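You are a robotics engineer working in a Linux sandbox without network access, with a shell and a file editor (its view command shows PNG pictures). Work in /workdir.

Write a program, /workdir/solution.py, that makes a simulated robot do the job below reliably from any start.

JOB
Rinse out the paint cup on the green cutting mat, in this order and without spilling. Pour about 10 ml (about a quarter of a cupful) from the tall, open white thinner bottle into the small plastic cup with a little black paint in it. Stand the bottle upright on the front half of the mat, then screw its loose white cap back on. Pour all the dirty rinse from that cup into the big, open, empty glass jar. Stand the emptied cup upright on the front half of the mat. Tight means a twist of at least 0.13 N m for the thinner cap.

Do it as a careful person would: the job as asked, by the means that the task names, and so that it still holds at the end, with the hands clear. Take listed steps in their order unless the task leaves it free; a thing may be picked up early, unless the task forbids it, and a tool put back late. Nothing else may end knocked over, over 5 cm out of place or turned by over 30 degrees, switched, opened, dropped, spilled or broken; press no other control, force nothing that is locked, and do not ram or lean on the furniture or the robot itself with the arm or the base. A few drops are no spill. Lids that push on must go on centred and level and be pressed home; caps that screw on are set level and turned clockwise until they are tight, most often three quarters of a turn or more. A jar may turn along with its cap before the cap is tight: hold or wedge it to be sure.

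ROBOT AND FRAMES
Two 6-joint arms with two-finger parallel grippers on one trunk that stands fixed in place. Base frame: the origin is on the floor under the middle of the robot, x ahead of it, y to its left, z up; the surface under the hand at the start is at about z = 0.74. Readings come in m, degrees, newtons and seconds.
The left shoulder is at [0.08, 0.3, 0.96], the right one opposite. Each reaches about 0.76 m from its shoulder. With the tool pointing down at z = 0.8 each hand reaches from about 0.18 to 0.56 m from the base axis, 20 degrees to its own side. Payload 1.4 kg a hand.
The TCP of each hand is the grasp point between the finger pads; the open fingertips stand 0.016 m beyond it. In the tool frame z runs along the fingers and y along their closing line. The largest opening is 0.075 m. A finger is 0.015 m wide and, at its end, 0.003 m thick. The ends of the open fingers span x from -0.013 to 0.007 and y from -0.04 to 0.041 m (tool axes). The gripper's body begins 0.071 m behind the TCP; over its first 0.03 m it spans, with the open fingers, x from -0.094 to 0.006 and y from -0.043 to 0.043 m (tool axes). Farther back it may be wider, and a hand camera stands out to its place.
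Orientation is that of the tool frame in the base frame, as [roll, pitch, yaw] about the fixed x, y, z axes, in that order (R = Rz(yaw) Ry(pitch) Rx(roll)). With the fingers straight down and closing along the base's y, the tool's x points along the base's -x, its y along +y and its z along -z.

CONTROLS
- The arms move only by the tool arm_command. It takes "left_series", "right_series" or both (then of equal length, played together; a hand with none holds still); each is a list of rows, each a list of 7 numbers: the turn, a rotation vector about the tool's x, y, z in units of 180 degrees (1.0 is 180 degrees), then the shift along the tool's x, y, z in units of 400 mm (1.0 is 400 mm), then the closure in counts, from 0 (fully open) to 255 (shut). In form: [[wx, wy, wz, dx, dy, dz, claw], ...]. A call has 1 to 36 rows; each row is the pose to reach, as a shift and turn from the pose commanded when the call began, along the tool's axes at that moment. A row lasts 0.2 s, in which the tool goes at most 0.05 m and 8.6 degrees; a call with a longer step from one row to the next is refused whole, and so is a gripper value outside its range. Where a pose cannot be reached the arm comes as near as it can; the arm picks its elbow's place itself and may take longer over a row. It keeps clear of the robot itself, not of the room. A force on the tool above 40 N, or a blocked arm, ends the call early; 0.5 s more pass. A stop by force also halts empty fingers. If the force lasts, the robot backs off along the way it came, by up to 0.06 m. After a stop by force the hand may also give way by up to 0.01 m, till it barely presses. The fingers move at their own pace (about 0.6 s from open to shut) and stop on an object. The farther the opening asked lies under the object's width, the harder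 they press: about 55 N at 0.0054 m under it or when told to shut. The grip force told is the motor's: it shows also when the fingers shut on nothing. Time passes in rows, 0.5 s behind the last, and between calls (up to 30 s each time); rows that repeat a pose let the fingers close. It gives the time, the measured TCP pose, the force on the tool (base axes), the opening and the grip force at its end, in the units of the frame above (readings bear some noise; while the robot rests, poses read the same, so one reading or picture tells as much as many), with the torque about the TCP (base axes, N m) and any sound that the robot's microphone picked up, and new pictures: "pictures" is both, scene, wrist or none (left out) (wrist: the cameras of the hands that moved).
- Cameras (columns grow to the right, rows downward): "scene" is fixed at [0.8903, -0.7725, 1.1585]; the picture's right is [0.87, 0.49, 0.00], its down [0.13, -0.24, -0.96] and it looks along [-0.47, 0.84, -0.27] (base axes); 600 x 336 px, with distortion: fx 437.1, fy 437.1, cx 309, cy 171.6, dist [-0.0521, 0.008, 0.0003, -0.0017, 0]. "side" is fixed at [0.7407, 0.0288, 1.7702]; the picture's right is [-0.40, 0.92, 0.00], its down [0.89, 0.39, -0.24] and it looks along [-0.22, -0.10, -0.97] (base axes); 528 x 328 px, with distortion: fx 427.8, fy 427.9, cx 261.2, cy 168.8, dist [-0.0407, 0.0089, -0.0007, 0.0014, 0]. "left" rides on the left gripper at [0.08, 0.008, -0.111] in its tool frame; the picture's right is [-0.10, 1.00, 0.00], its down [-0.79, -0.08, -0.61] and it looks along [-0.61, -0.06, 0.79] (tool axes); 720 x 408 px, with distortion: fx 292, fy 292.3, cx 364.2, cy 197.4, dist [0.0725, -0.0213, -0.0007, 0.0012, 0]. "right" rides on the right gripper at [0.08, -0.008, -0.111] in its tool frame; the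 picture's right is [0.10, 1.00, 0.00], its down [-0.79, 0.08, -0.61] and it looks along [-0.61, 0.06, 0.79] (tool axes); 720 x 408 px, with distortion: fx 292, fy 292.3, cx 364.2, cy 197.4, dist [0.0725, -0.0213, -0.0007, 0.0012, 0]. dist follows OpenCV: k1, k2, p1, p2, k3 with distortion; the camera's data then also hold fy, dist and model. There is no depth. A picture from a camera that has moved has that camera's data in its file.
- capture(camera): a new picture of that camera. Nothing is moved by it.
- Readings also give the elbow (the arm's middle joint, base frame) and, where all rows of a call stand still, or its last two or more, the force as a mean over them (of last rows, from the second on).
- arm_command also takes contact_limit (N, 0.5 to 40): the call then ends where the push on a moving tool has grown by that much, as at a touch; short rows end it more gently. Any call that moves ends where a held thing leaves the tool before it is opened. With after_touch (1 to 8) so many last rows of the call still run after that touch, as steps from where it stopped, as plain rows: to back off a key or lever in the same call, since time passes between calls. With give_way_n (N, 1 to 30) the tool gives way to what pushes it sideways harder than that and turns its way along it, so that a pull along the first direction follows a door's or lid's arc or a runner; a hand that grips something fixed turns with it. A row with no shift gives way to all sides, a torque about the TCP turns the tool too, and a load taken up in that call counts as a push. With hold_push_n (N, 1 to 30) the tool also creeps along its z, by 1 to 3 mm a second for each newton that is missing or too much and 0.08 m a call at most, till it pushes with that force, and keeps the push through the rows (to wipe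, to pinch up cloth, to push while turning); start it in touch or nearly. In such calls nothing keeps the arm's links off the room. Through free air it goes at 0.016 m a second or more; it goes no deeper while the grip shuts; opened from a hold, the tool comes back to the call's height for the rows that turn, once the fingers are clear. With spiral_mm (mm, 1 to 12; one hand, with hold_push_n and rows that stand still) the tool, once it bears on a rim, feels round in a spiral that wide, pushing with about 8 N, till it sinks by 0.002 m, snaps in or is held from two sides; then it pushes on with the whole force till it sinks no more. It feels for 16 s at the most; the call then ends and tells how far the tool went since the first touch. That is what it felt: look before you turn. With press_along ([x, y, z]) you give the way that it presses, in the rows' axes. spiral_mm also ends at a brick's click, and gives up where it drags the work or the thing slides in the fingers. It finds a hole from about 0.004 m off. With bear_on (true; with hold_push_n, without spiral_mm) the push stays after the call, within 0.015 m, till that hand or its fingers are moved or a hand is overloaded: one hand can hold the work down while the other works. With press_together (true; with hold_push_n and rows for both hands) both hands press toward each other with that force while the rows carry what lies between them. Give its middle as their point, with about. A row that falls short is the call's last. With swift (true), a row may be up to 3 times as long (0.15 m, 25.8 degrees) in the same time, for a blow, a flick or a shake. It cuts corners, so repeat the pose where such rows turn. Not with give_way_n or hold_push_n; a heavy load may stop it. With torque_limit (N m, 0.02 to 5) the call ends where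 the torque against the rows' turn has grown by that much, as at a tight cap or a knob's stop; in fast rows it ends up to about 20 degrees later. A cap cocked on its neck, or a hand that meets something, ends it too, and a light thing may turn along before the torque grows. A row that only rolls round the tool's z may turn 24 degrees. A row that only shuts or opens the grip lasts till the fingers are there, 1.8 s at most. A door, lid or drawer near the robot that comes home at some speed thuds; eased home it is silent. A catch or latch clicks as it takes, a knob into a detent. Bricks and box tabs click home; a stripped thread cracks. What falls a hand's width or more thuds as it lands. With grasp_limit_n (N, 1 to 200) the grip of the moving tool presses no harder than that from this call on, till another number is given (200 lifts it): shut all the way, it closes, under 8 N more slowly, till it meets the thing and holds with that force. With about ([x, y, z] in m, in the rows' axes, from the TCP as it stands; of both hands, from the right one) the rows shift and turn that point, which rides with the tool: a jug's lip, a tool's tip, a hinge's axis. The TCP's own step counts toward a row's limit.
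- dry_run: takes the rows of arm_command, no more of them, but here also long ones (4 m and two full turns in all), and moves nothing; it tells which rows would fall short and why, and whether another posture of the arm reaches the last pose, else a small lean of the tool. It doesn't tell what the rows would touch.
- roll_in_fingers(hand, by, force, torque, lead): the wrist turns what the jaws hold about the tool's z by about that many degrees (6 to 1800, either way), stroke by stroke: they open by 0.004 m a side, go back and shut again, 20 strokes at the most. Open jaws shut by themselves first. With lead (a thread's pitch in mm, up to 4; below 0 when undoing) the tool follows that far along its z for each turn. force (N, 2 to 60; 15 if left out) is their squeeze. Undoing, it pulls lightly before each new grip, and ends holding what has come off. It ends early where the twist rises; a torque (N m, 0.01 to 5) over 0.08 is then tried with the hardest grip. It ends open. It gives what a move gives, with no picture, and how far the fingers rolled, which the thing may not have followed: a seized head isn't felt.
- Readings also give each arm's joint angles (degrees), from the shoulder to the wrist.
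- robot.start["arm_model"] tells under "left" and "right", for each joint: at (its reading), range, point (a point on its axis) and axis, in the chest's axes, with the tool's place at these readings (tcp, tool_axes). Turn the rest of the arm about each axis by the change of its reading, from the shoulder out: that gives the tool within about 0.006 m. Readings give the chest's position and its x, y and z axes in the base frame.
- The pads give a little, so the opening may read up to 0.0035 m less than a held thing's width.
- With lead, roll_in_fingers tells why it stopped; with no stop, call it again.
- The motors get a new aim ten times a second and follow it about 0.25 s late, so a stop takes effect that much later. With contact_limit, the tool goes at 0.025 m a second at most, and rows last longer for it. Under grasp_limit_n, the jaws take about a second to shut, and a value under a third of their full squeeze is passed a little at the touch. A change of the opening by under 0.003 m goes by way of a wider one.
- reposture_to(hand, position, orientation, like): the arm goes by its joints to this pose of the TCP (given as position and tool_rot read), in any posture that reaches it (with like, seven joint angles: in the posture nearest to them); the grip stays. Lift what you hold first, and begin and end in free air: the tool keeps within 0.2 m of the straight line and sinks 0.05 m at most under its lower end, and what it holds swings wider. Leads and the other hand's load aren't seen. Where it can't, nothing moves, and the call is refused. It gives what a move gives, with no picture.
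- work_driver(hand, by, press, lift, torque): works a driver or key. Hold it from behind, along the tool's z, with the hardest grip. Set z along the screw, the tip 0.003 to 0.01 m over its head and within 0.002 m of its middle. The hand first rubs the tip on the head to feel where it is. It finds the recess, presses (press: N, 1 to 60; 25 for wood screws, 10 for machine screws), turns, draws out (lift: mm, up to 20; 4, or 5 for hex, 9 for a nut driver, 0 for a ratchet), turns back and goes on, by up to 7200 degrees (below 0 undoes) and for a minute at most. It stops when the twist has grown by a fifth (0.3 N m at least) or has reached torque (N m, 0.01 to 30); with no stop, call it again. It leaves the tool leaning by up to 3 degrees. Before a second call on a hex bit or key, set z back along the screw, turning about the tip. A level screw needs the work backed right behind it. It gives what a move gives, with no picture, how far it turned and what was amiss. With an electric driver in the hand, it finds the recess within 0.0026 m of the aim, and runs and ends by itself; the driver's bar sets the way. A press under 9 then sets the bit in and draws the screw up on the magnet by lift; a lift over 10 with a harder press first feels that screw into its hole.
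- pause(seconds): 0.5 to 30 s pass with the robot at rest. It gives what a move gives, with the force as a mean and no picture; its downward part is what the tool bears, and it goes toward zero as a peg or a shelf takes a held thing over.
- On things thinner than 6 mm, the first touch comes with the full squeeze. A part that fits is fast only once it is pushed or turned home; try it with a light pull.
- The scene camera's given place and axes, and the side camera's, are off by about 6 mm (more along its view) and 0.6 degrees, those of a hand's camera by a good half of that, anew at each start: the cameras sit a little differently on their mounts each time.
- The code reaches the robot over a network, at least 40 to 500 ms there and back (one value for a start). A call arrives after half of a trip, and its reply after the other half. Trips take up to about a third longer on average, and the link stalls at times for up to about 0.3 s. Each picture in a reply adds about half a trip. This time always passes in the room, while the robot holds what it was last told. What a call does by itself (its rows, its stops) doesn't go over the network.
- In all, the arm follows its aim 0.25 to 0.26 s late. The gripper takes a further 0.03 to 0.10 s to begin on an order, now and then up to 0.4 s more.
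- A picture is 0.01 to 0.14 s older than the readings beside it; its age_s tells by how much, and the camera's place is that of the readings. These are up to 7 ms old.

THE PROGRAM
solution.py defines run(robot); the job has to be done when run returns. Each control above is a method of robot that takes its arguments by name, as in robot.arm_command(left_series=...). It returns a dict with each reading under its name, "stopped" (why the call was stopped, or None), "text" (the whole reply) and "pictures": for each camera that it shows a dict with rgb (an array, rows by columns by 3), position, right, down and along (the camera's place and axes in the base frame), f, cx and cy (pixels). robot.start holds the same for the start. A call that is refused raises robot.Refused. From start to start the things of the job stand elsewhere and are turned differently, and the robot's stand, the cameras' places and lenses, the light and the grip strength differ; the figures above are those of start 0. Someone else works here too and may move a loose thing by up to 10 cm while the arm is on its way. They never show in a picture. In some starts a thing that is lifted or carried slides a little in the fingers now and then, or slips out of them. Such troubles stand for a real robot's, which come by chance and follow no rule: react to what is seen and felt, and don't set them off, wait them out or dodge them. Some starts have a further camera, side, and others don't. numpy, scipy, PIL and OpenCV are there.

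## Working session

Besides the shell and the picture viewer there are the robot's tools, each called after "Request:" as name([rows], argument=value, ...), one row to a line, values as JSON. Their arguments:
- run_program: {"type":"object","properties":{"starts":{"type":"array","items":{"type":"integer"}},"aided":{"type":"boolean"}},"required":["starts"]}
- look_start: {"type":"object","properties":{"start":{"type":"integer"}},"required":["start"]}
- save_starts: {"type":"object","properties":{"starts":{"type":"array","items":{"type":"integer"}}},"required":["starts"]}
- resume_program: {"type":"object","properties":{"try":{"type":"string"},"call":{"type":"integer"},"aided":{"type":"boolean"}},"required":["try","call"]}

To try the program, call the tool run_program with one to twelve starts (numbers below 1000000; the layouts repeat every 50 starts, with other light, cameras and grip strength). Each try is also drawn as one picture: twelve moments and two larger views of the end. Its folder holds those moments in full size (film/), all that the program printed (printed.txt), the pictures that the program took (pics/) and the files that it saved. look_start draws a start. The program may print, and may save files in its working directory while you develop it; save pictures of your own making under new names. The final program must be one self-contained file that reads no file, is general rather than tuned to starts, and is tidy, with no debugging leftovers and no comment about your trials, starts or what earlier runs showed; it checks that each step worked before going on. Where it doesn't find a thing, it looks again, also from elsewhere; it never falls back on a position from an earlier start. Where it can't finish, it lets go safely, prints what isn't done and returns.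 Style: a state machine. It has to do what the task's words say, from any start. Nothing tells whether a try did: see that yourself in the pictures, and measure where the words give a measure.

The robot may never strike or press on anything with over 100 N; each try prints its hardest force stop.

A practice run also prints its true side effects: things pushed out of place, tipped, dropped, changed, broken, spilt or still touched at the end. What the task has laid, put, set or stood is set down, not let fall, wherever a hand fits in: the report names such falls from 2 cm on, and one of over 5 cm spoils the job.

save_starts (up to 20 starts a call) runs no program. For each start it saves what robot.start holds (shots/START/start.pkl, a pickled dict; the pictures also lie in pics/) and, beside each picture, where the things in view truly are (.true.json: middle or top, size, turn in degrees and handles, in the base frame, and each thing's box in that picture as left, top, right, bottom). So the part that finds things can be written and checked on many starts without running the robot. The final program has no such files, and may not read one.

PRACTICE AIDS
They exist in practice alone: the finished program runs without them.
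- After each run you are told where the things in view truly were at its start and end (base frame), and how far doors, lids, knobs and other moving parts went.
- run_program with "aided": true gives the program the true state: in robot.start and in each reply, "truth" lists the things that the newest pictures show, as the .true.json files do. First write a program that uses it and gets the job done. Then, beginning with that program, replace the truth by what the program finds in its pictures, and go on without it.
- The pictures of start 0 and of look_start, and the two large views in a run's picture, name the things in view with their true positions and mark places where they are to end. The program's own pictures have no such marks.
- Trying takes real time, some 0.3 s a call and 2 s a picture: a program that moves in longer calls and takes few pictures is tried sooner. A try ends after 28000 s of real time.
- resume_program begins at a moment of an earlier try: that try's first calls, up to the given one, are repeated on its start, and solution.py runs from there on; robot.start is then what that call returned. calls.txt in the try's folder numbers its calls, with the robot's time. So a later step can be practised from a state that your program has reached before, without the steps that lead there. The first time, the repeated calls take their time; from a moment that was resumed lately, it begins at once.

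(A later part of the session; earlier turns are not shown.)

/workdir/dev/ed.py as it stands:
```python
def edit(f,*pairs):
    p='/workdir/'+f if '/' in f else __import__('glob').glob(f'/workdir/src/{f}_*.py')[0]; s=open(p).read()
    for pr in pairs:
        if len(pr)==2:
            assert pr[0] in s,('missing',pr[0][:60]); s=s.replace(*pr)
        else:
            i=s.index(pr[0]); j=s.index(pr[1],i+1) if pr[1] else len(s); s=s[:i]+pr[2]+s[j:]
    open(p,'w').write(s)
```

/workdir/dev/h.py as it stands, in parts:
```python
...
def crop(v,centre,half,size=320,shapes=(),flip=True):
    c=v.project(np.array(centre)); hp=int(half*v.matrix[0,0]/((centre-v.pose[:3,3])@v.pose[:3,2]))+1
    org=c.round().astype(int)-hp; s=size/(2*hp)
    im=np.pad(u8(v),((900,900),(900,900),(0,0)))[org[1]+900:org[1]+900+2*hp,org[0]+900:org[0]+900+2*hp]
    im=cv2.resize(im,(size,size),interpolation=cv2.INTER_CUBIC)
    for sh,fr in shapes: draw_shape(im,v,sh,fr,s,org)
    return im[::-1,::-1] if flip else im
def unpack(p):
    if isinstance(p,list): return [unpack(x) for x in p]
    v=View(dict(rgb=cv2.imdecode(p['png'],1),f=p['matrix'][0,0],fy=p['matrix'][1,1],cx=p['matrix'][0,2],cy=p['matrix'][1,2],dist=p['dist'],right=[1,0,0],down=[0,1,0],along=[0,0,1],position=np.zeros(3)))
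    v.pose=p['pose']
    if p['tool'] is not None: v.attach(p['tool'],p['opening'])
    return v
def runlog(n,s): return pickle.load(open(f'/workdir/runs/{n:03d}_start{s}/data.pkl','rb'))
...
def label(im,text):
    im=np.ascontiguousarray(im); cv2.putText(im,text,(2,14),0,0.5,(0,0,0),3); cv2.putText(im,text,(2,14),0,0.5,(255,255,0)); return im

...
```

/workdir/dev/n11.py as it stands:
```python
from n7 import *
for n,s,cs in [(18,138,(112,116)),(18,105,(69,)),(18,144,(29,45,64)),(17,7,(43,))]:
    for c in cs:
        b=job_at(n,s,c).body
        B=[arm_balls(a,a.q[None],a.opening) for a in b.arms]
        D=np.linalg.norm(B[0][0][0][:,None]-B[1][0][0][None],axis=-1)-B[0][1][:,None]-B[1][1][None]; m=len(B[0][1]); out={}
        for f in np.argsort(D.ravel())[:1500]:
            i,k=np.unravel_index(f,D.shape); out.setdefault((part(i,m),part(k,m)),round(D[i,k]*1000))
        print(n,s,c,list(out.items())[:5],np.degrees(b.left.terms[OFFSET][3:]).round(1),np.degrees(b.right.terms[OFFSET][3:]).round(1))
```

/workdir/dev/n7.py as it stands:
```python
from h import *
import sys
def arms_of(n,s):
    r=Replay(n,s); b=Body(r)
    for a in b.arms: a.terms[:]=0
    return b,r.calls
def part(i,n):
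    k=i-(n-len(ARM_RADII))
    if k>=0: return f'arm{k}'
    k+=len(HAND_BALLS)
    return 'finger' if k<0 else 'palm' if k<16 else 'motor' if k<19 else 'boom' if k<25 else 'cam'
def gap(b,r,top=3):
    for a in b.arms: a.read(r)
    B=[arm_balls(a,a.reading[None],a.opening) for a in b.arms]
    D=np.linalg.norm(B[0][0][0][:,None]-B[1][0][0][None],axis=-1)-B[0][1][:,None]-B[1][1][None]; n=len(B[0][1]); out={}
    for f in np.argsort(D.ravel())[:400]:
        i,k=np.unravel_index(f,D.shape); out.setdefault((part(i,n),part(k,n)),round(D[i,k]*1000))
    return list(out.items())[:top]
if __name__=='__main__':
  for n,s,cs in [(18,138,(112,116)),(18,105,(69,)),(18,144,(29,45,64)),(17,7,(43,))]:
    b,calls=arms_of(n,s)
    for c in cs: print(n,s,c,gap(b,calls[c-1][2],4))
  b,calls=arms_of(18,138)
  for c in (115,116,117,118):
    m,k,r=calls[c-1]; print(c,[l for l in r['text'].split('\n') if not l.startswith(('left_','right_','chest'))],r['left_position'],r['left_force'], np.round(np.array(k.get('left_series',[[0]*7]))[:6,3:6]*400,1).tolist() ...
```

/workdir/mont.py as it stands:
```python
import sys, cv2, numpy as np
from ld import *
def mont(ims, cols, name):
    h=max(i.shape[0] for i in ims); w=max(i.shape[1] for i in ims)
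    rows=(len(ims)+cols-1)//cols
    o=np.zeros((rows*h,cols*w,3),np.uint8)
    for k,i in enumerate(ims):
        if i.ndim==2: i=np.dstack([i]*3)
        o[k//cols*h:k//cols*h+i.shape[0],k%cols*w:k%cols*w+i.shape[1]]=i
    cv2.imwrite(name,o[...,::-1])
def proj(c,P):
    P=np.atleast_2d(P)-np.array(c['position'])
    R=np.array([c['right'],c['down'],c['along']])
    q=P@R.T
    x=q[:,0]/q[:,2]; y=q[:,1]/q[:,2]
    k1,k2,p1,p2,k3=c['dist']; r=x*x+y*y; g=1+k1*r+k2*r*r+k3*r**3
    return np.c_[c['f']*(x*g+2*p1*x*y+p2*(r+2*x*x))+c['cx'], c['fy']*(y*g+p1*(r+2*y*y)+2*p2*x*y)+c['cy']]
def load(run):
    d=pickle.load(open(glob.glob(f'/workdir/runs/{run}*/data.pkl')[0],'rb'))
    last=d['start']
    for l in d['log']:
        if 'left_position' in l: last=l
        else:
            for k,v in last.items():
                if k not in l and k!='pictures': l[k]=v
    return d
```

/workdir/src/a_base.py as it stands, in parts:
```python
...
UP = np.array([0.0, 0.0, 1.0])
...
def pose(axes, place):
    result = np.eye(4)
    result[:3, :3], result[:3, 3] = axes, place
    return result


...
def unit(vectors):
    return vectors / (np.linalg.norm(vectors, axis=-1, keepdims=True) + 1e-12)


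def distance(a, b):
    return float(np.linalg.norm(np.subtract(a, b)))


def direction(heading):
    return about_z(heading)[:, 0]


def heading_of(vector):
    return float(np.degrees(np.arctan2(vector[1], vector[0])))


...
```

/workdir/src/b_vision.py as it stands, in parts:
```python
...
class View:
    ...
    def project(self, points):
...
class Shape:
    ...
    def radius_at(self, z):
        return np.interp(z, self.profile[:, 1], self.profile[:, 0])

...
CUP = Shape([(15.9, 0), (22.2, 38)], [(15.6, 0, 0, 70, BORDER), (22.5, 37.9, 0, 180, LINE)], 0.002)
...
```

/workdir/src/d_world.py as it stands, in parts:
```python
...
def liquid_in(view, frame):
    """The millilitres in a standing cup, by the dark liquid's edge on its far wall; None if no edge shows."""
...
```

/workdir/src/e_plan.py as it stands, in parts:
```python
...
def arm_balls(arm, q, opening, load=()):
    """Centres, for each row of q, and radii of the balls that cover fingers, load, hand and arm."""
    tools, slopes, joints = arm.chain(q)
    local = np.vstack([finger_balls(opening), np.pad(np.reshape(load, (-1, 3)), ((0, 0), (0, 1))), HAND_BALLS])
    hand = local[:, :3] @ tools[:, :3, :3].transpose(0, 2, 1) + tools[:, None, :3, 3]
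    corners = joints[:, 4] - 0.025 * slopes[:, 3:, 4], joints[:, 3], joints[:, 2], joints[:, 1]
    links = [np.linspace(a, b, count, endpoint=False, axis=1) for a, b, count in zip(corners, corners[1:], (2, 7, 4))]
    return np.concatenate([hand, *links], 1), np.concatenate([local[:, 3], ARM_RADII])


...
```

```bash
cd /workdir/dev && python3 - <<'E'
from ed import *
edit('e',("    corners = joints[:, 4] - 0.025 * slopes[:, 3:, 4], joints","    axis = slopes[:, 3:, 4] * np.sign(arm.axes[4] @ (arm.points[4] - arm.points[3]))\n    corners = joints[:, 4] + 0.025 * axis, joints"))
E
python3 n8.py; python3 n11.py
```

```text
377 133 0 [-26. -17.  -9.  -4.   2.  12.  17.]
('arm0', 'arm0') 31 [-26. -17.  -7.]
('arm0', 'arm1') 2 [-10.  -5.  -1.]
('arm0', 'arm2') 11 [-5. -3.  2.]
('arm0', 'arm3') 2 [-7. -7. -6.]
('arm0', 'boom') 1 [-13. -13. -13.]
('arm0', 'cam') 1 [-11. -11. -11.]
('arm0', 'finger') 162 [-21.  -4.  14.]
('arm0', 'motor') 7 [-16. -13.  -6.]
('arm0', 'palm') 33 [-15.  -6.   7.]
('arm1', 'finger') 24 [-17.  -0.  13.]
('arm2', 'finger') 39 [-6.  8. 16.]
('arm2', 'palm') 4 [-1.  5. 11.]
('arm3', 'cam') 1 [-9. -9. -9.]
('arm3', 'finger') 9 [-6. -0. 17.]
('arm4', 'finger') 4 [-11.  -4.   0.]
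('boom', 'finger') 4 [-9. -3. 12.]
('cam', 'motor') 1 [-14. -14. -14.]
('finger', 'finger') 6 [-15.  -8.   0.]
('finger', 'motor') 25 [-19.  -6.  12.]
('finger', 'palm') 9 [-17. -12.   9.]
('motor', 'palm') 1 [-4. -4. -4.]
['every row is in reach', 'every row is in reach', 'every row is in reach']
18 138 112 [(('arm0', 'cam'), -17), (('arm0', 'boom'), 6), (('palm', 'finger'), 23), (('finger', 'finger'), 29), (('arm1', 'cam'), 37)] [-1.2 -1.3 -0.7] [ 1.3  2.7 -0.3]
18 138 116 [(('arm0', 'finger'), -2), (('arm0', 'palm'), 17), (('motor', 'finger'), 45), (('arm1', 'finger'), 47), (('arm0', 'motor'), 47)] [-1.2 -1.3 -0.7] [ 1.3  2.7 -0.3]
18 105 69 [(('arm0', 'finger'), -8), (('arm0', 'palm'), 13), (('arm1', 'finger'), 25), (('motor', 'finger'), 36), (('palm', 'finger'), 41)] [-4.1 -1.  -2.1] [ 0.7  0.8 -0.5]
18 144 29 [(('arm0', 'finger'), -7), (('arm0', 'palm'), 5), (('arm1', 'finger'), 38), (('motor', 'finger'), 46), (('palm', 'finger'), 48)] [-0.9  0.8  2.3] [-3.1  1.3 -1.5]
18 144 45 [(('arm0', 'finger'), 6), (('arm0', 'palm'), 21), (('arm1', 'finger'), 47), (('palm', 'finger'), 51), (('motor', 'finger'), 56)] [-0.8  0.8  2.3] [-3.2  1.3 -1.5]
18 144 64 [(('arm0', 'finger'), -6), (('arm0', 'palm'), 5), (('palm', 'finger'), 28), (('arm1', 'finger'), 34), (('finger', 'finger'), 35)] [-0.8  0.8  2.3] [-3.2  1.4 -1.6]
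17 7 43 [(('finger', 'arm0'), 11), (('palm', 'arm0'), 22), (('finger', 'arm1'), 36), (('finger', 'finger'), 42), (('finger', 'palm'), 43)] [ 2.  -0.5  0.6] [4.4 1.9 0.8]
```

```bash
cd /workdir/dev && cat > n12.py <<'E'
from h import *
import sys
ims=[]
def level_of(ml):
    z=np.arange(0.001,0.036,0.0001); return z[np.searchsorted(np.cumsum(1e6*np.pi*0.0001*(CUP.radius_at(z)-0.0009)**2),ml)]
for a in sys.argv[1:]:
    n,s,sl=a.split(':',2); L=[l for l in runlog(int(n),int(s))['log'] if l['label']=='level']
    for l in eval(f'L[{sl}]'):
        v=unpack(l['view']); m=l['frame'][:3,3]; ml=liquid_in(v,l['frame']); el=np.degrees(np.arcsin(unit(v.pose[:3,3]-m)[2]))
        v.rgb=255*(v.rgb/255)**0.7
        if ml is not None:
            for aside in (-50,50):
                z=level_of(ml); p=v.project(m+z*UP+(CUP.radius_at(z)-0.0009)*direction(heading_of(m-v.pose[:3,3])+aside)).round().astype(int); v.rgb[p[1],p[0]]=(255,0,0)
        ims.append(label(crop(v,m+0.018*UP,0.03,240),f'{s} {ml and round(ml,1)} e{el:.0f} d{distance(v.pose[:3,3],m):.2f}'))
mont(ims,6,'/workdir/v/a.png')
E
rm -f ../v/a.png; python3 n12.py 18:110:4: 18:136:4: 18:116:5: 18:105:1:4 18:105:-3:
```

```text
(no output)
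```

View /workdir/v/a.png

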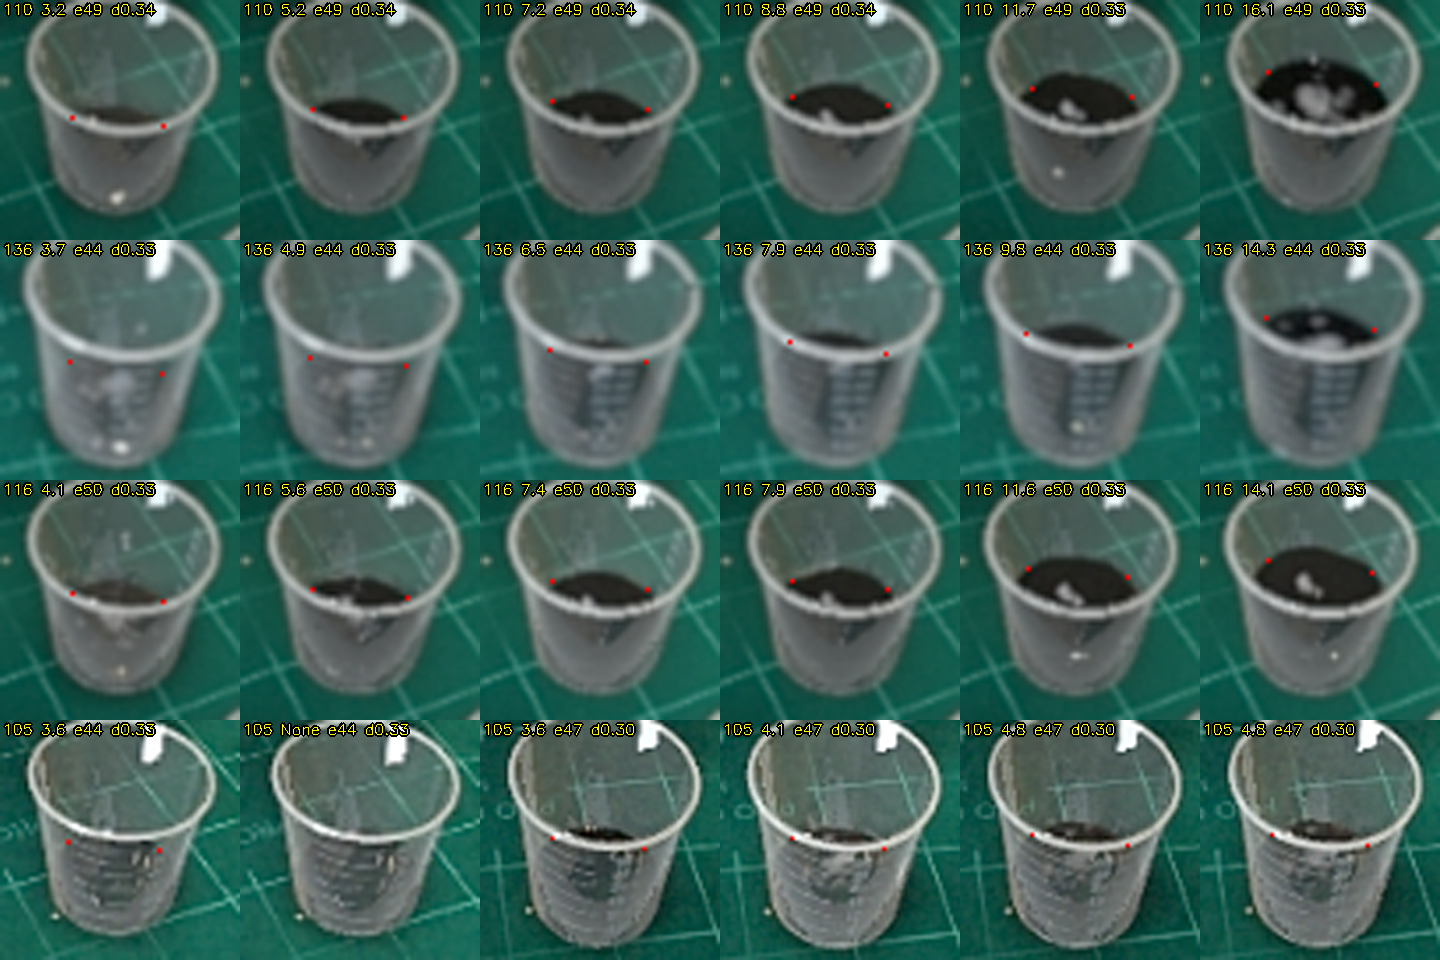

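```bash
cd /workdir && ls && ls dev src && wc -l src/* && cat dev/mk.sh && cat src/a_base.py src/c_arm.py
```

```text
dev
ld.py
mont.py
pics
runs
shots
solution.py
src
start0
v
dev:
e1.py
e2.py
e3.py
e4.py
e5.py
e6.py
e7.py
e9.py
ed.py
exp.py
f1.py
f2.py
g1.py
g2.py
g3.py
g4.py
g5.py
g6.py
g7.py
g8.py
h.py
h1.py
h2.py
h3.py
h4.py
h5.py
h6.py
h7.py
h8.py
k1.py
k2.py
k3.py
k4.py
k5.py
k6.py
k7.py
k8.py
k9.py
kin.py
log.py
lv.sh
m1.py
m10.py
m2.py
m3.py
m4.py
m5.py
m6.py
m7.py
m8.py
m9.py
mk.sh
n1.py
n10.py
n11.py
n12.py
n2.py
n3.py
n4.py
n5.py
n6.py
n7.py
n8.py
n9.py
p1.py
p2.py
s1.py
solution_010.py
src_010
x.py

src:
a_base.py
b_vision.py
c_arm.py
d_world.py
e_plan.py
f_job.py
   121 src/a_base.py
   396 src/b_vision.py
   313 src/c_arm.py
   197 src/d_world.py
   370 src/e_plan.py
   616 src/f_job.py
  2013 total
#!/bin/bash
cd /workdir; cat src/[a-f]_*.py dev/log.py dev/${1:-e7}.py > solution.py; python3 -c "import ast;ast.parse(open('solution.py').read())"; date
"""Rinse out a paint cup: pour thinner into it, cap the bottle, empty the cup into the jar.

Places are given in the mat's frame: its axes follow the printed grid, x and y are close to
those of the robot's base, and z is the height over the mat. Every picture from a hand camera
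is located on that grid, which also calibrates the arm. The things are solids of revolution
and are found by their outlines. Lengths are in metres; angles are in degrees, except for
joint angles and rotation vectors, which are in radians.
"""
import heapq
import itertools
from collections import Counter, namedtuple

import cv2
import numpy as np
from scipy import ndimage
from scipy.spatial import cKDTree
from scipy.spatial.transform import Rotation

TABLE_HEIGHT = 0.742
GRID_PITCH = 0.0254
UP = np.array([0.0, 0.0, 1.0])


class Setback(Exception):
    """A step did not work; the state machine decides how to go on."""


class Stop(Setback):
    """The robot ended a move early."""


# --------------------------------------------------------------------------- geometry

def rotation(vector):
    return cv2.Rodrigues(np.asarray(vector, float).reshape(3, 1))[0]


def rotation_vector(matrix):
    return Rotation.from_matrix(matrix).as_rotvec()


def about_y(degrees):
    return rotation([0, np.radians(degrees), 0])


def about_z(degrees):
    return rotation([0, 0, np.radians(degrees)])


def pose(axes, place):
    result = np.eye(4)
    result[:3, :3], result[:3, 3] = axes, place
    return result


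def standing(xy, z=0.0):
    return pose(np.eye(3), [xy[0], xy[1], z])


def inverse(frame):
    return pose(frame[:3, :3].T, -frame[:3, :3].T @ frame[:3, 3])


def transform(frame, points):
    return np.asarray(points) @ frame[:3, :3].T + frame[:3, 3]


def shifted(frame, shift):
    return pose(frame[:3, :3], frame[:3, 3] + shift)


def turned(frame, turn, pivot):
    return pose(turn @ frame[:3, :3], pivot + turn @ (frame[:3, 3] - pivot))


def nudged(frame, twist):
    """The frame shifted by twist[:3] and turned about its own origin by twist[3:]."""
    return pose(rotation(twist[3:]) @ frame[:3, :3], frame[:3, 3] + twist[:3])


def twist_between(start, end):
    turn = cv2.Rodrigues(end[:3, :3] @ start[:3, :3].T)[0].ravel()
    return np.concatenate([end[:3, 3] - start[:3, 3], turn])


def unit(vectors):
    return vectors / (np.linalg.norm(vectors, axis=-1, keepdims=True) + 1e-12)


def distance(a, b):
    return float(np.linalg.norm(np.subtract(a, b)))


def direction(heading):
    return about_z(heading)[:, 0]


def heading_of(vector):
    return float(np.degrees(np.arctan2(vector[1], vector[0])))


def tilt_of(frame):
    return float(np.degrees(np.arccos(np.clip(frame[2, 2], -1, 1))))


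def facing(tool):
    """The heading of a hand that is held with its camera underneath or behind."""
    return heading_of(tool[:3, 2] - tool[:3, 0])


def tool_axes(heading, pitch):
    """Fingers along the heading, pitch below level, closing level, camera underneath."""
    return about_z(heading) @ about_y(90 + pitch)


def tool_at(place, heading, pitch, point=(0, 0, 0)):
    """The tool pose that has the given point of the tool frame at the place."""
    axes = tool_axes(heading, pitch)
    return pose(axes, place - axes @ point)


# --------------------------------------------------------------------------- arms

JOINTS = [0, 1, 3, 4, 5, 6]
# How far each joint trails its command while it slides against its friction.
FRICTION_LAG = np.radians([0.14, 0.65, 0.40, 0.22, 0.18, 0.20])
STIFFNESS = np.array([75, 75, 75, 17, 10, 8])  # N m a radian
# How far each link trails its motor.
BACKLASH = np.radians([0.15, 0.04, 0.01, 0.01, 0.03, 0.03])
HAND_MIDDLE = np.array([-0.035, 0, -0.1])
# Calibration terms: the joints' offsets, sag and play, and twists of the arm's base and of the camera's seat.
OFFSET, SAG, PLAY, BASE, SEAT = (slice(first, first + 6) for first in range(0, 30, 6))
CALIBRATION_SPREAD = np.concatenate([np.radians([0.4, 0.7, 0.9, 2.5, 2.5, 2.5]), np.radians([0, 0.15, 0.15, 0.2, 0.1, 0]),
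                                     np.radians([0.05, 0.03, 0.04, 0.05, 0.08, 0.08]),
                                     [0.0025, 0.0025, 0.002], np.radians([0.3, 0.5, 0]),
                                     [0.0006] * 3, np.radians([0.3] * 3)])
USUAL_SAG = np.radians([0, -0.27, 0, -0.35, -0.05, 0])
USUAL_LEAN = np.radians([0, -0.8, 0])


class Arm:
    """Kinematics and calibration of one arm. Joint angles q are true ones unless called a reading."""

    def __init__(self, side, start):
        self.side = side
        model = start["arm_model"][side]
        chest = pose(np.array(start["chest axes"]).T, start["chest position"] - TABLE_HEIGHT * UP)
        self.home = np.radians(model["at"])[JOINTS]
        self.limits = np.radians(model["range"])[JOINTS].T
        self.axes = unit(np.array(model["axis"])[JOINTS]) @ chest[:3, :3].T
        self.points = transform(chest, np.array(model["point"])[JOINTS])
        self.home_tool = chest @ pose(Rotation.from_matrix(np.array(model["tool_axes"]).T).as_matrix(), model["tcp"])
        self.terms = np.concatenate([np.zeros(6), USUAL_SAG, np.zeros(9), USUAL_LEAN, np.zeros(6)])
        self.home_levers = self.levers(self.home[None], HAND_MIDDLE)
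        # The readings are more nearly right about the TCP's place than about the tool's turn.
        spread = np.diag(CALIBRATION_SPREAD)
        spread[BASE][:3] -= self.chain(self.home[None])[1][0, :3] @ spread[OFFSET]
        self.covariance = spread @ spread.T
        self.reading, self.slack = self.home, np.zeros(6)
        self.read(start)
        self.mount = inverse(self.chain(self.reading[None], as_read=True)[0][0]) @ View(start["pictures"][side]).pose
        self.command, self.sliding = self.reading.copy(), np.zeros(6)
        self.claw = 0
        self.held, self.grip, self.width = None, None, None
        self.way_out = None
        self.lift, self.lift_point = 0.0, np.zeros(3)

    def chain(self, q, as_read=False):
        """Tool poses, Jacobians and points on the joint axes for rows of joint angles."""
        base = np.eye(4) if as_read else nudged(self.home_tool, self.terms[BASE]) @ inverse(self.home_tool)
        turn, shift = np.tile(base[:3, :3], (len(q), 1, 1)), np.tile(base[:3, 3], (len(q), 1))
        axes, points = [], []
        for axis, point, angle in zip(self.axes, self.points, (q - self.home).T):
            axes.append(turn @ axis)
            points.append(turn @ point + shift)
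            turn = turn @ Rotation.from_rotvec(angle[:, None] * axis).as_matrix()
            shift = points[-1] - turn @ point
        tools = np.tile(np.eye(4), (len(q), 1, 1))
        tools[:, :3, :3], tools[:, :3, 3] = turn, shift
        tools = tools @ self.home_tool
        axes, points = np.stack(axes, 1), np.stack(points, 1)
        slopes = np.concatenate([np.cross(axes, tools[:, None, :3, 3] - points), axes], 2)
        return tools, slopes.transpose(0, 2, 1), points

    def levers(self, q, point):
        """The lever arm, about each joint, of an upward force at a point of the tool frame."""
        tools, slopes, _ = self.chain(q)
        return slopes[:, 2] + np.einsum("nij,ni->nj", slopes[:, 3:], np.cross(tools[:, :3, :3] @ point, UP))

    def solve(self, goals):
        """Joint angles for tool poses, and by how many degrees each stays inside the arm's limits."""
        goals = np.array(goals).reshape(-1, 4, 4)
        places = goals[:, :3, 3]
        q = np.tile(self.home, (len(goals), 1))
        reach, home_reach = places - self.points[0], self.home_tool[:3, 3] - self.points[0]
        q[:, 0] += self.axes[0, 2] * (np.arctan2(reach[:, 1], reach[:, 0]) - np.arctan2(*home_reach[1::-1]))
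        low, high = self.limits + (np.maximum(self.terms[OFFSET], 0), np.minimum(self.terms[OFFSET], 0))
        low[2] = np.radians(22)  # keeps the elbow bent
        weights = np.array([1, 1, 1, 0.2, 0.2, 0.2])
        busy = np.ones(len(goals), bool)
        for _ in range(30):
            tools, slopes, _ = self.chain(q[busy])
            turns = Rotation.from_matrix(goals[busy, :3, :3] @ tools[:, :3, :3].transpose(0, 2, 1)).as_rotvec()
            miss = np.column_stack([places[busy] - tools[:, :3, 3], turns]) * weights
            size = np.linalg.norm(miss, axis=1)
            slopes = (slopes * weights[:, None]).transpose(0, 2, 1)
            damping = (1e-7 + 0.05 * size ** 2)[:, None, None] * np.eye(6)
            step = np.linalg.solve(slopes @ slopes.transpose(0, 2, 1) + damping, slopes @ miss[..., None])[..., 0]
            q[busy] = np.clip(q[busy] + step / np.maximum(1, 2 * np.abs(step).max(1, keepdims=True)), low, high)
            busy[busy] = size > 1e-4
            if not busy.any():
                break
        return q, np.where(busy, -1, np.degrees(np.minimum(q - low, high - q).min(1)))

    def reach(self, goals):
        """Joint angles for tool poses that must all be within reach."""
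        q, margins = self.solve(goals)
        if margins.min() < 0:
            raise Setback(f"the {self.side} arm cannot reach so far")
        return q

    def offsets(self, q):
        """True joint angles less their readings, and how that varies with the sag terms."""
        lever = (self.levers(q, HAND_MIDDLE) - self.home_levers) / 0.3
        return self.terms[OFFSET] + self.terms[SAG] * lever + self.terms[PLAY], lever

    def read(self, reply):
        joints = np.radians(reply[self.side + "_joint angles"])[JOINTS]
        tools, slopes, _ = self.chain(joints[None], as_read=True)
        slope = slopes[0, :3]
        miss = reply[self.side + "_position"] - TABLE_HEIGHT * UP - tools[0, :3, 3]
        joints += slope.T @ np.linalg.solve(slope @ slope.T + 0.02 * np.eye(3), miss)
        kept = np.ones(len(self.terms))
        kept[PLAY] = 0.95 * np.exp(-np.abs(joints - self.reading) / np.radians(15))
        self.terms *= kept
        self.covariance = self.covariance * np.outer(kept, kept) + np.diag((1 - kept ** 2) * CALIBRATION_SPREAD ** 2)
        self.reading, self.slack = joints, np.clip(self.slack + joints - self.reading, -BACKLASH, BACKLASH)
        self.opening = reply[self.side + "_gripper_width"]
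        self.force = np.array(reply[self.side + "_force"])
        self.torque = np.array(reply[self.side + "_ft_torque"])

    @property
    def q(self):
        return self.reading - self.slack + self.offsets(self.reading[None])[0][0]

    @property
    def tool(self):
        return self.chain(self.q[None])[0][0]

    @property
    def load(self):
        """The pose of the held thing."""
        return self.tool @ self.grip

    @property
    def still_holds(self):
        return self.held is not None and abs(self.opening - self.width) < 0.005

    def camera_for(self, tool):
        return tool @ nudged(np.eye(4), self.terms[SEAT]) @ self.mount

    def camera_slope(self):
        """How the camera's pose changes with the calibration terms."""
        tool, slope = self.tool, np.zeros((6, len(self.terms)))
        joints = self.chain(self.q[None])[1][0]
        slope[:, OFFSET] = slope[:, PLAY] = joints
        slope[:, SAG] = joints * self.offsets(self.reading[None])[1]
        slope[:, BASE] = np.eye(6)
        slope[:3, BASE][:, 3:] = np.cross(np.eye(3), (tool - self.home_tool)[:3, 3]).T
        slope[:, SEAT] = np.kron(np.eye(2), tool[:3, :3])
        slope[:3] += np.cross(slope[3:].T, (self.camera_for(tool) - tool)[:3, 3]).T
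        return slope

    def learn(self, camera, noise):
        """Adjusts the calibration to a measured camera pose with the covariance noise."""
        before = self.terms.copy()
        for _ in range(3):
            slope = self.camera_slope()
            gain = self.covariance @ slope.T @ np.linalg.inv(slope @ self.covariance @ slope.T + noise)
            miss = twist_between(self.camera_for(self.tool), camera)
            self.terms = before + gain @ (miss + slope @ (self.terms - before))
        self.covariance = self.covariance - gain @ slope @ self.covariance

    def locate(self, picture, origin):
        """Makes a view of a picture from this hand, and learns from the grid in it.

        origin is a crossing of the grid; the first picture that shows the grid fixes it.
        """
        view = View(picture)
        view.pose = self.camera_for(self.tool)
        slope = self.camera_slope()
        floor = np.diag([0.0001] * 3 + [0.0003] * 3) ** 2
        found = locate_on_grid(view, slope @ self.covariance @ slope.T + floor)
        if found:
            camera, information, crossing = found
            noise = np.linalg.inv(information + np.eye(6)) + floor
            # Turn and height come first: they tell which cell of the grid lies under the camera.
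            self.learn(camera, 4 * noise + np.diag([1, 1, 0, 0, 0, 0]))
            slide = (self.camera_for(self.tool) - camera)[:2, 3]
            origin = crossing + slide if origin is None else origin
            slide += off_grid(origin - crossing - slide)
            self.learn(shifted(camera, [*slide, 0]), noise)
        view.pose, view.on_grid = self.camera_for(self.tool), bool(found)
        view.attach(self.tool, self.opening)
        return view, origin

    def commands(self, path):
        """What to command so that the soft joints follow the path despite their friction.

        The tool then also pulls upward with self.lift newtons at self.lift_point.
        """
        readings, result = path - self.offsets(path)[0], []
        for previous, reading in zip([self.reading - self.slack, *readings], readings):
            self.sliding = np.clip(self.sliding + (reading - previous) / np.radians(0.15), -1, 1)
            result.append(reading + (FRICTION_LAG + BACKLASH) * self.sliding)
        return result + self.lift * self.levers(path, self.lift_point) / STIFFNESS

    def rows(self, commands):
        tools = self.chain(np.vstack([self.command, commands]), as_read=True)[0]
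        steps = inverse(tools[0]) @ tools[1:]
        return [[*map(float, rotation_vector(step[:3, :3]) / np.pi), *map(float, step[:3, 3] / 0.4), self.claw]
                for step in steps]

    def timed(self, route, pace):
        """Joint angles, one set a row, that run through the route with a soft start and stop.

        At pace 1 the tool goes up to 0.035 m or 6 degrees in a row.
        """
        route = np.vstack([self.q, route])
        fine = np.vstack([np.linspace(a, b, 12, endpoint=False) for a, b in zip(route, route[1:])] + [route[-1]])
        tools = self.chain(fine)[0]
        twists = np.array([twist_between(a, b) for a, b in zip(tools, tools[1:])])
        effort = np.max([np.linalg.norm(twists[:, :3], axis=1) / 0.035,
                         np.linalg.norm(twists[:, 3:], axis=1) / np.radians(6),
                         np.abs(np.diff(fine, axis=0)).max(1) / np.radians(10)], 0)
        along = np.concatenate([[0], np.cumsum(effort / pace + 1e-9)])
        count = int(along[-1] + min(3, 1 + 3 * along[-1]))
        speeds = np.minimum(np.minimum(np.arange(count), np.arange(count)[::-1]) + 1, 3)
        marks = np.cumsum(speeds) / speeds.sum() * along[-1]
        return np.column_stack([np.interp(marks, along, joint) for joint in fine.T])


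def straight(start, end, point=(0, 0, 0)):
    """Poses from start (left out) to end that carry the given point of the frame along a line."""
    a, b = transform(start, point), transform(end, point)
    turn = twist_between(start, end)[3:]
    count = int(max(distance(a, b) / 0.015, np.linalg.norm(turn) / np.radians(6))) + 1
    result = []
    for share in np.arange(1, count + 1) / count:
        axes = rotation(share * turn) @ start[:3, :3]
        result.append(pose(axes, a + share * (b - a) - axes @ point))
    return result


def through(*poses):
    return [step for start, end in zip(poses, poses[1:]) for step in straight(start, end)]


class Body:
    """Moves the arms and takes their pictures."""

    def __init__(self, robot):
        self.robot = robot
        self.left, self.right = self.arms = [Arm(side, robot.start) for side in ("left", "right")]
        self.origin = None

    def other(self, arm):
        return self.left if arm is self.right else self.right

    def send(self, commands, **options):
        """Sends rows of joint commands; raises Stop if the robot does not play them out."""
        series = {arm.side + "_series": arm.rows(rows) for arm, rows in commands.items()}
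        try:
            reply = self.robot.arm_command(**series, **options)
        except self.robot.Refused as refusal:
            for arm in commands:
                arm.command = arm.reading.copy()
            raise Setback(f"a move was refused ({refusal})") from refusal
        for arm in self.arms:
            arm.read(reply)
        stop = reply["stopped"]
        for arm, rows in commands.items():
            arm.command = np.array(arm.reading if reply["stopped"] else rows[-1])
            if not reply["stopped"] and f"{arm.side} hand out of reach" in reply["text"]:
                arm.command = arm.reading + FRICTION_LAG * arm.sliding
                if np.abs(arm.command - rows[-1]).max() > np.radians(2.5):
                    stop = f"the {arm.side} arm fell short"
        if stop:
            raise Stop(stop)
        return reply

    def play(self, paths, learn=0.5, rest=0, **options):
        """Plays timed paths. The share learn of a miss at their end is made up for from then on."""
        count = max(map(len, paths.values())) + rest
        paths = {arm: np.pad(path, ((0, count - len(path)), (0, 0)), "edge") for arm, path in paths.items()}
        commands = {arm: arm.commands(path) for arm, path in paths.items()}
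        for first in range(0, count, 36):
            reply = self.send({arm: rows[first:first + 36] for arm, rows in commands.items()}, **options)
        for arm, path in paths.items():
            arm.command += learn * np.clip(arm.q - path[-1], -0.02, 0.02)
        return reply

    def inch(self, arm, joints, axes, shift):
        """Shifts the tool a little along some axes by as many joints; friction holds the other joints still."""
        steps = np.zeros(6)
        steps[joints] = np.linalg.solve(arm.chain(arm.q[None])[1][0][np.ix_(axes, joints)], shift)
        steps = np.where(np.abs(steps) < np.radians(0.06), 0, np.clip(steps, -0.05, 0.05))
        sliding = np.where(steps, np.sign(steps), arm.sliding)
        start = arm.command + 0.8 * FRICTION_LAG * (sliding - arm.sliding)
        arm.sliding = sliding
        self.send({arm: np.linspace(start, start + steps, 2 + int(np.linalg.norm(shift) / 0.0015))})

    def follow(self, arm, poses, pace=1.0, **options):
        return self.play({arm: arm.timed(arm.reach(poses), pace)}, **options)

    def move(self, arm, goal, pace=1.0, **options):
        return self.follow(arm, straight(arm.tool, goal), pace, **options)

    def wait(self, arm, rows=2, **options):
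        return self.send({arm: np.tile(arm.command, (rows, 1))}, **options)

    def set_grip(self, arm, opening, force=200):
        arm.claw = int(round(255 * (1 - opening / FULL_OPENING)))
        try:
            self.wait(arm, grasp_limit_n=force)
        except Stop:
            self.wait(arm)

    def look(self, arm, picture=None):
        picture = picture or self.robot.capture(camera=arm.side)["pictures"][arm.side]
        view, self.origin = arm.locate(picture, self.origin)
        return view
```

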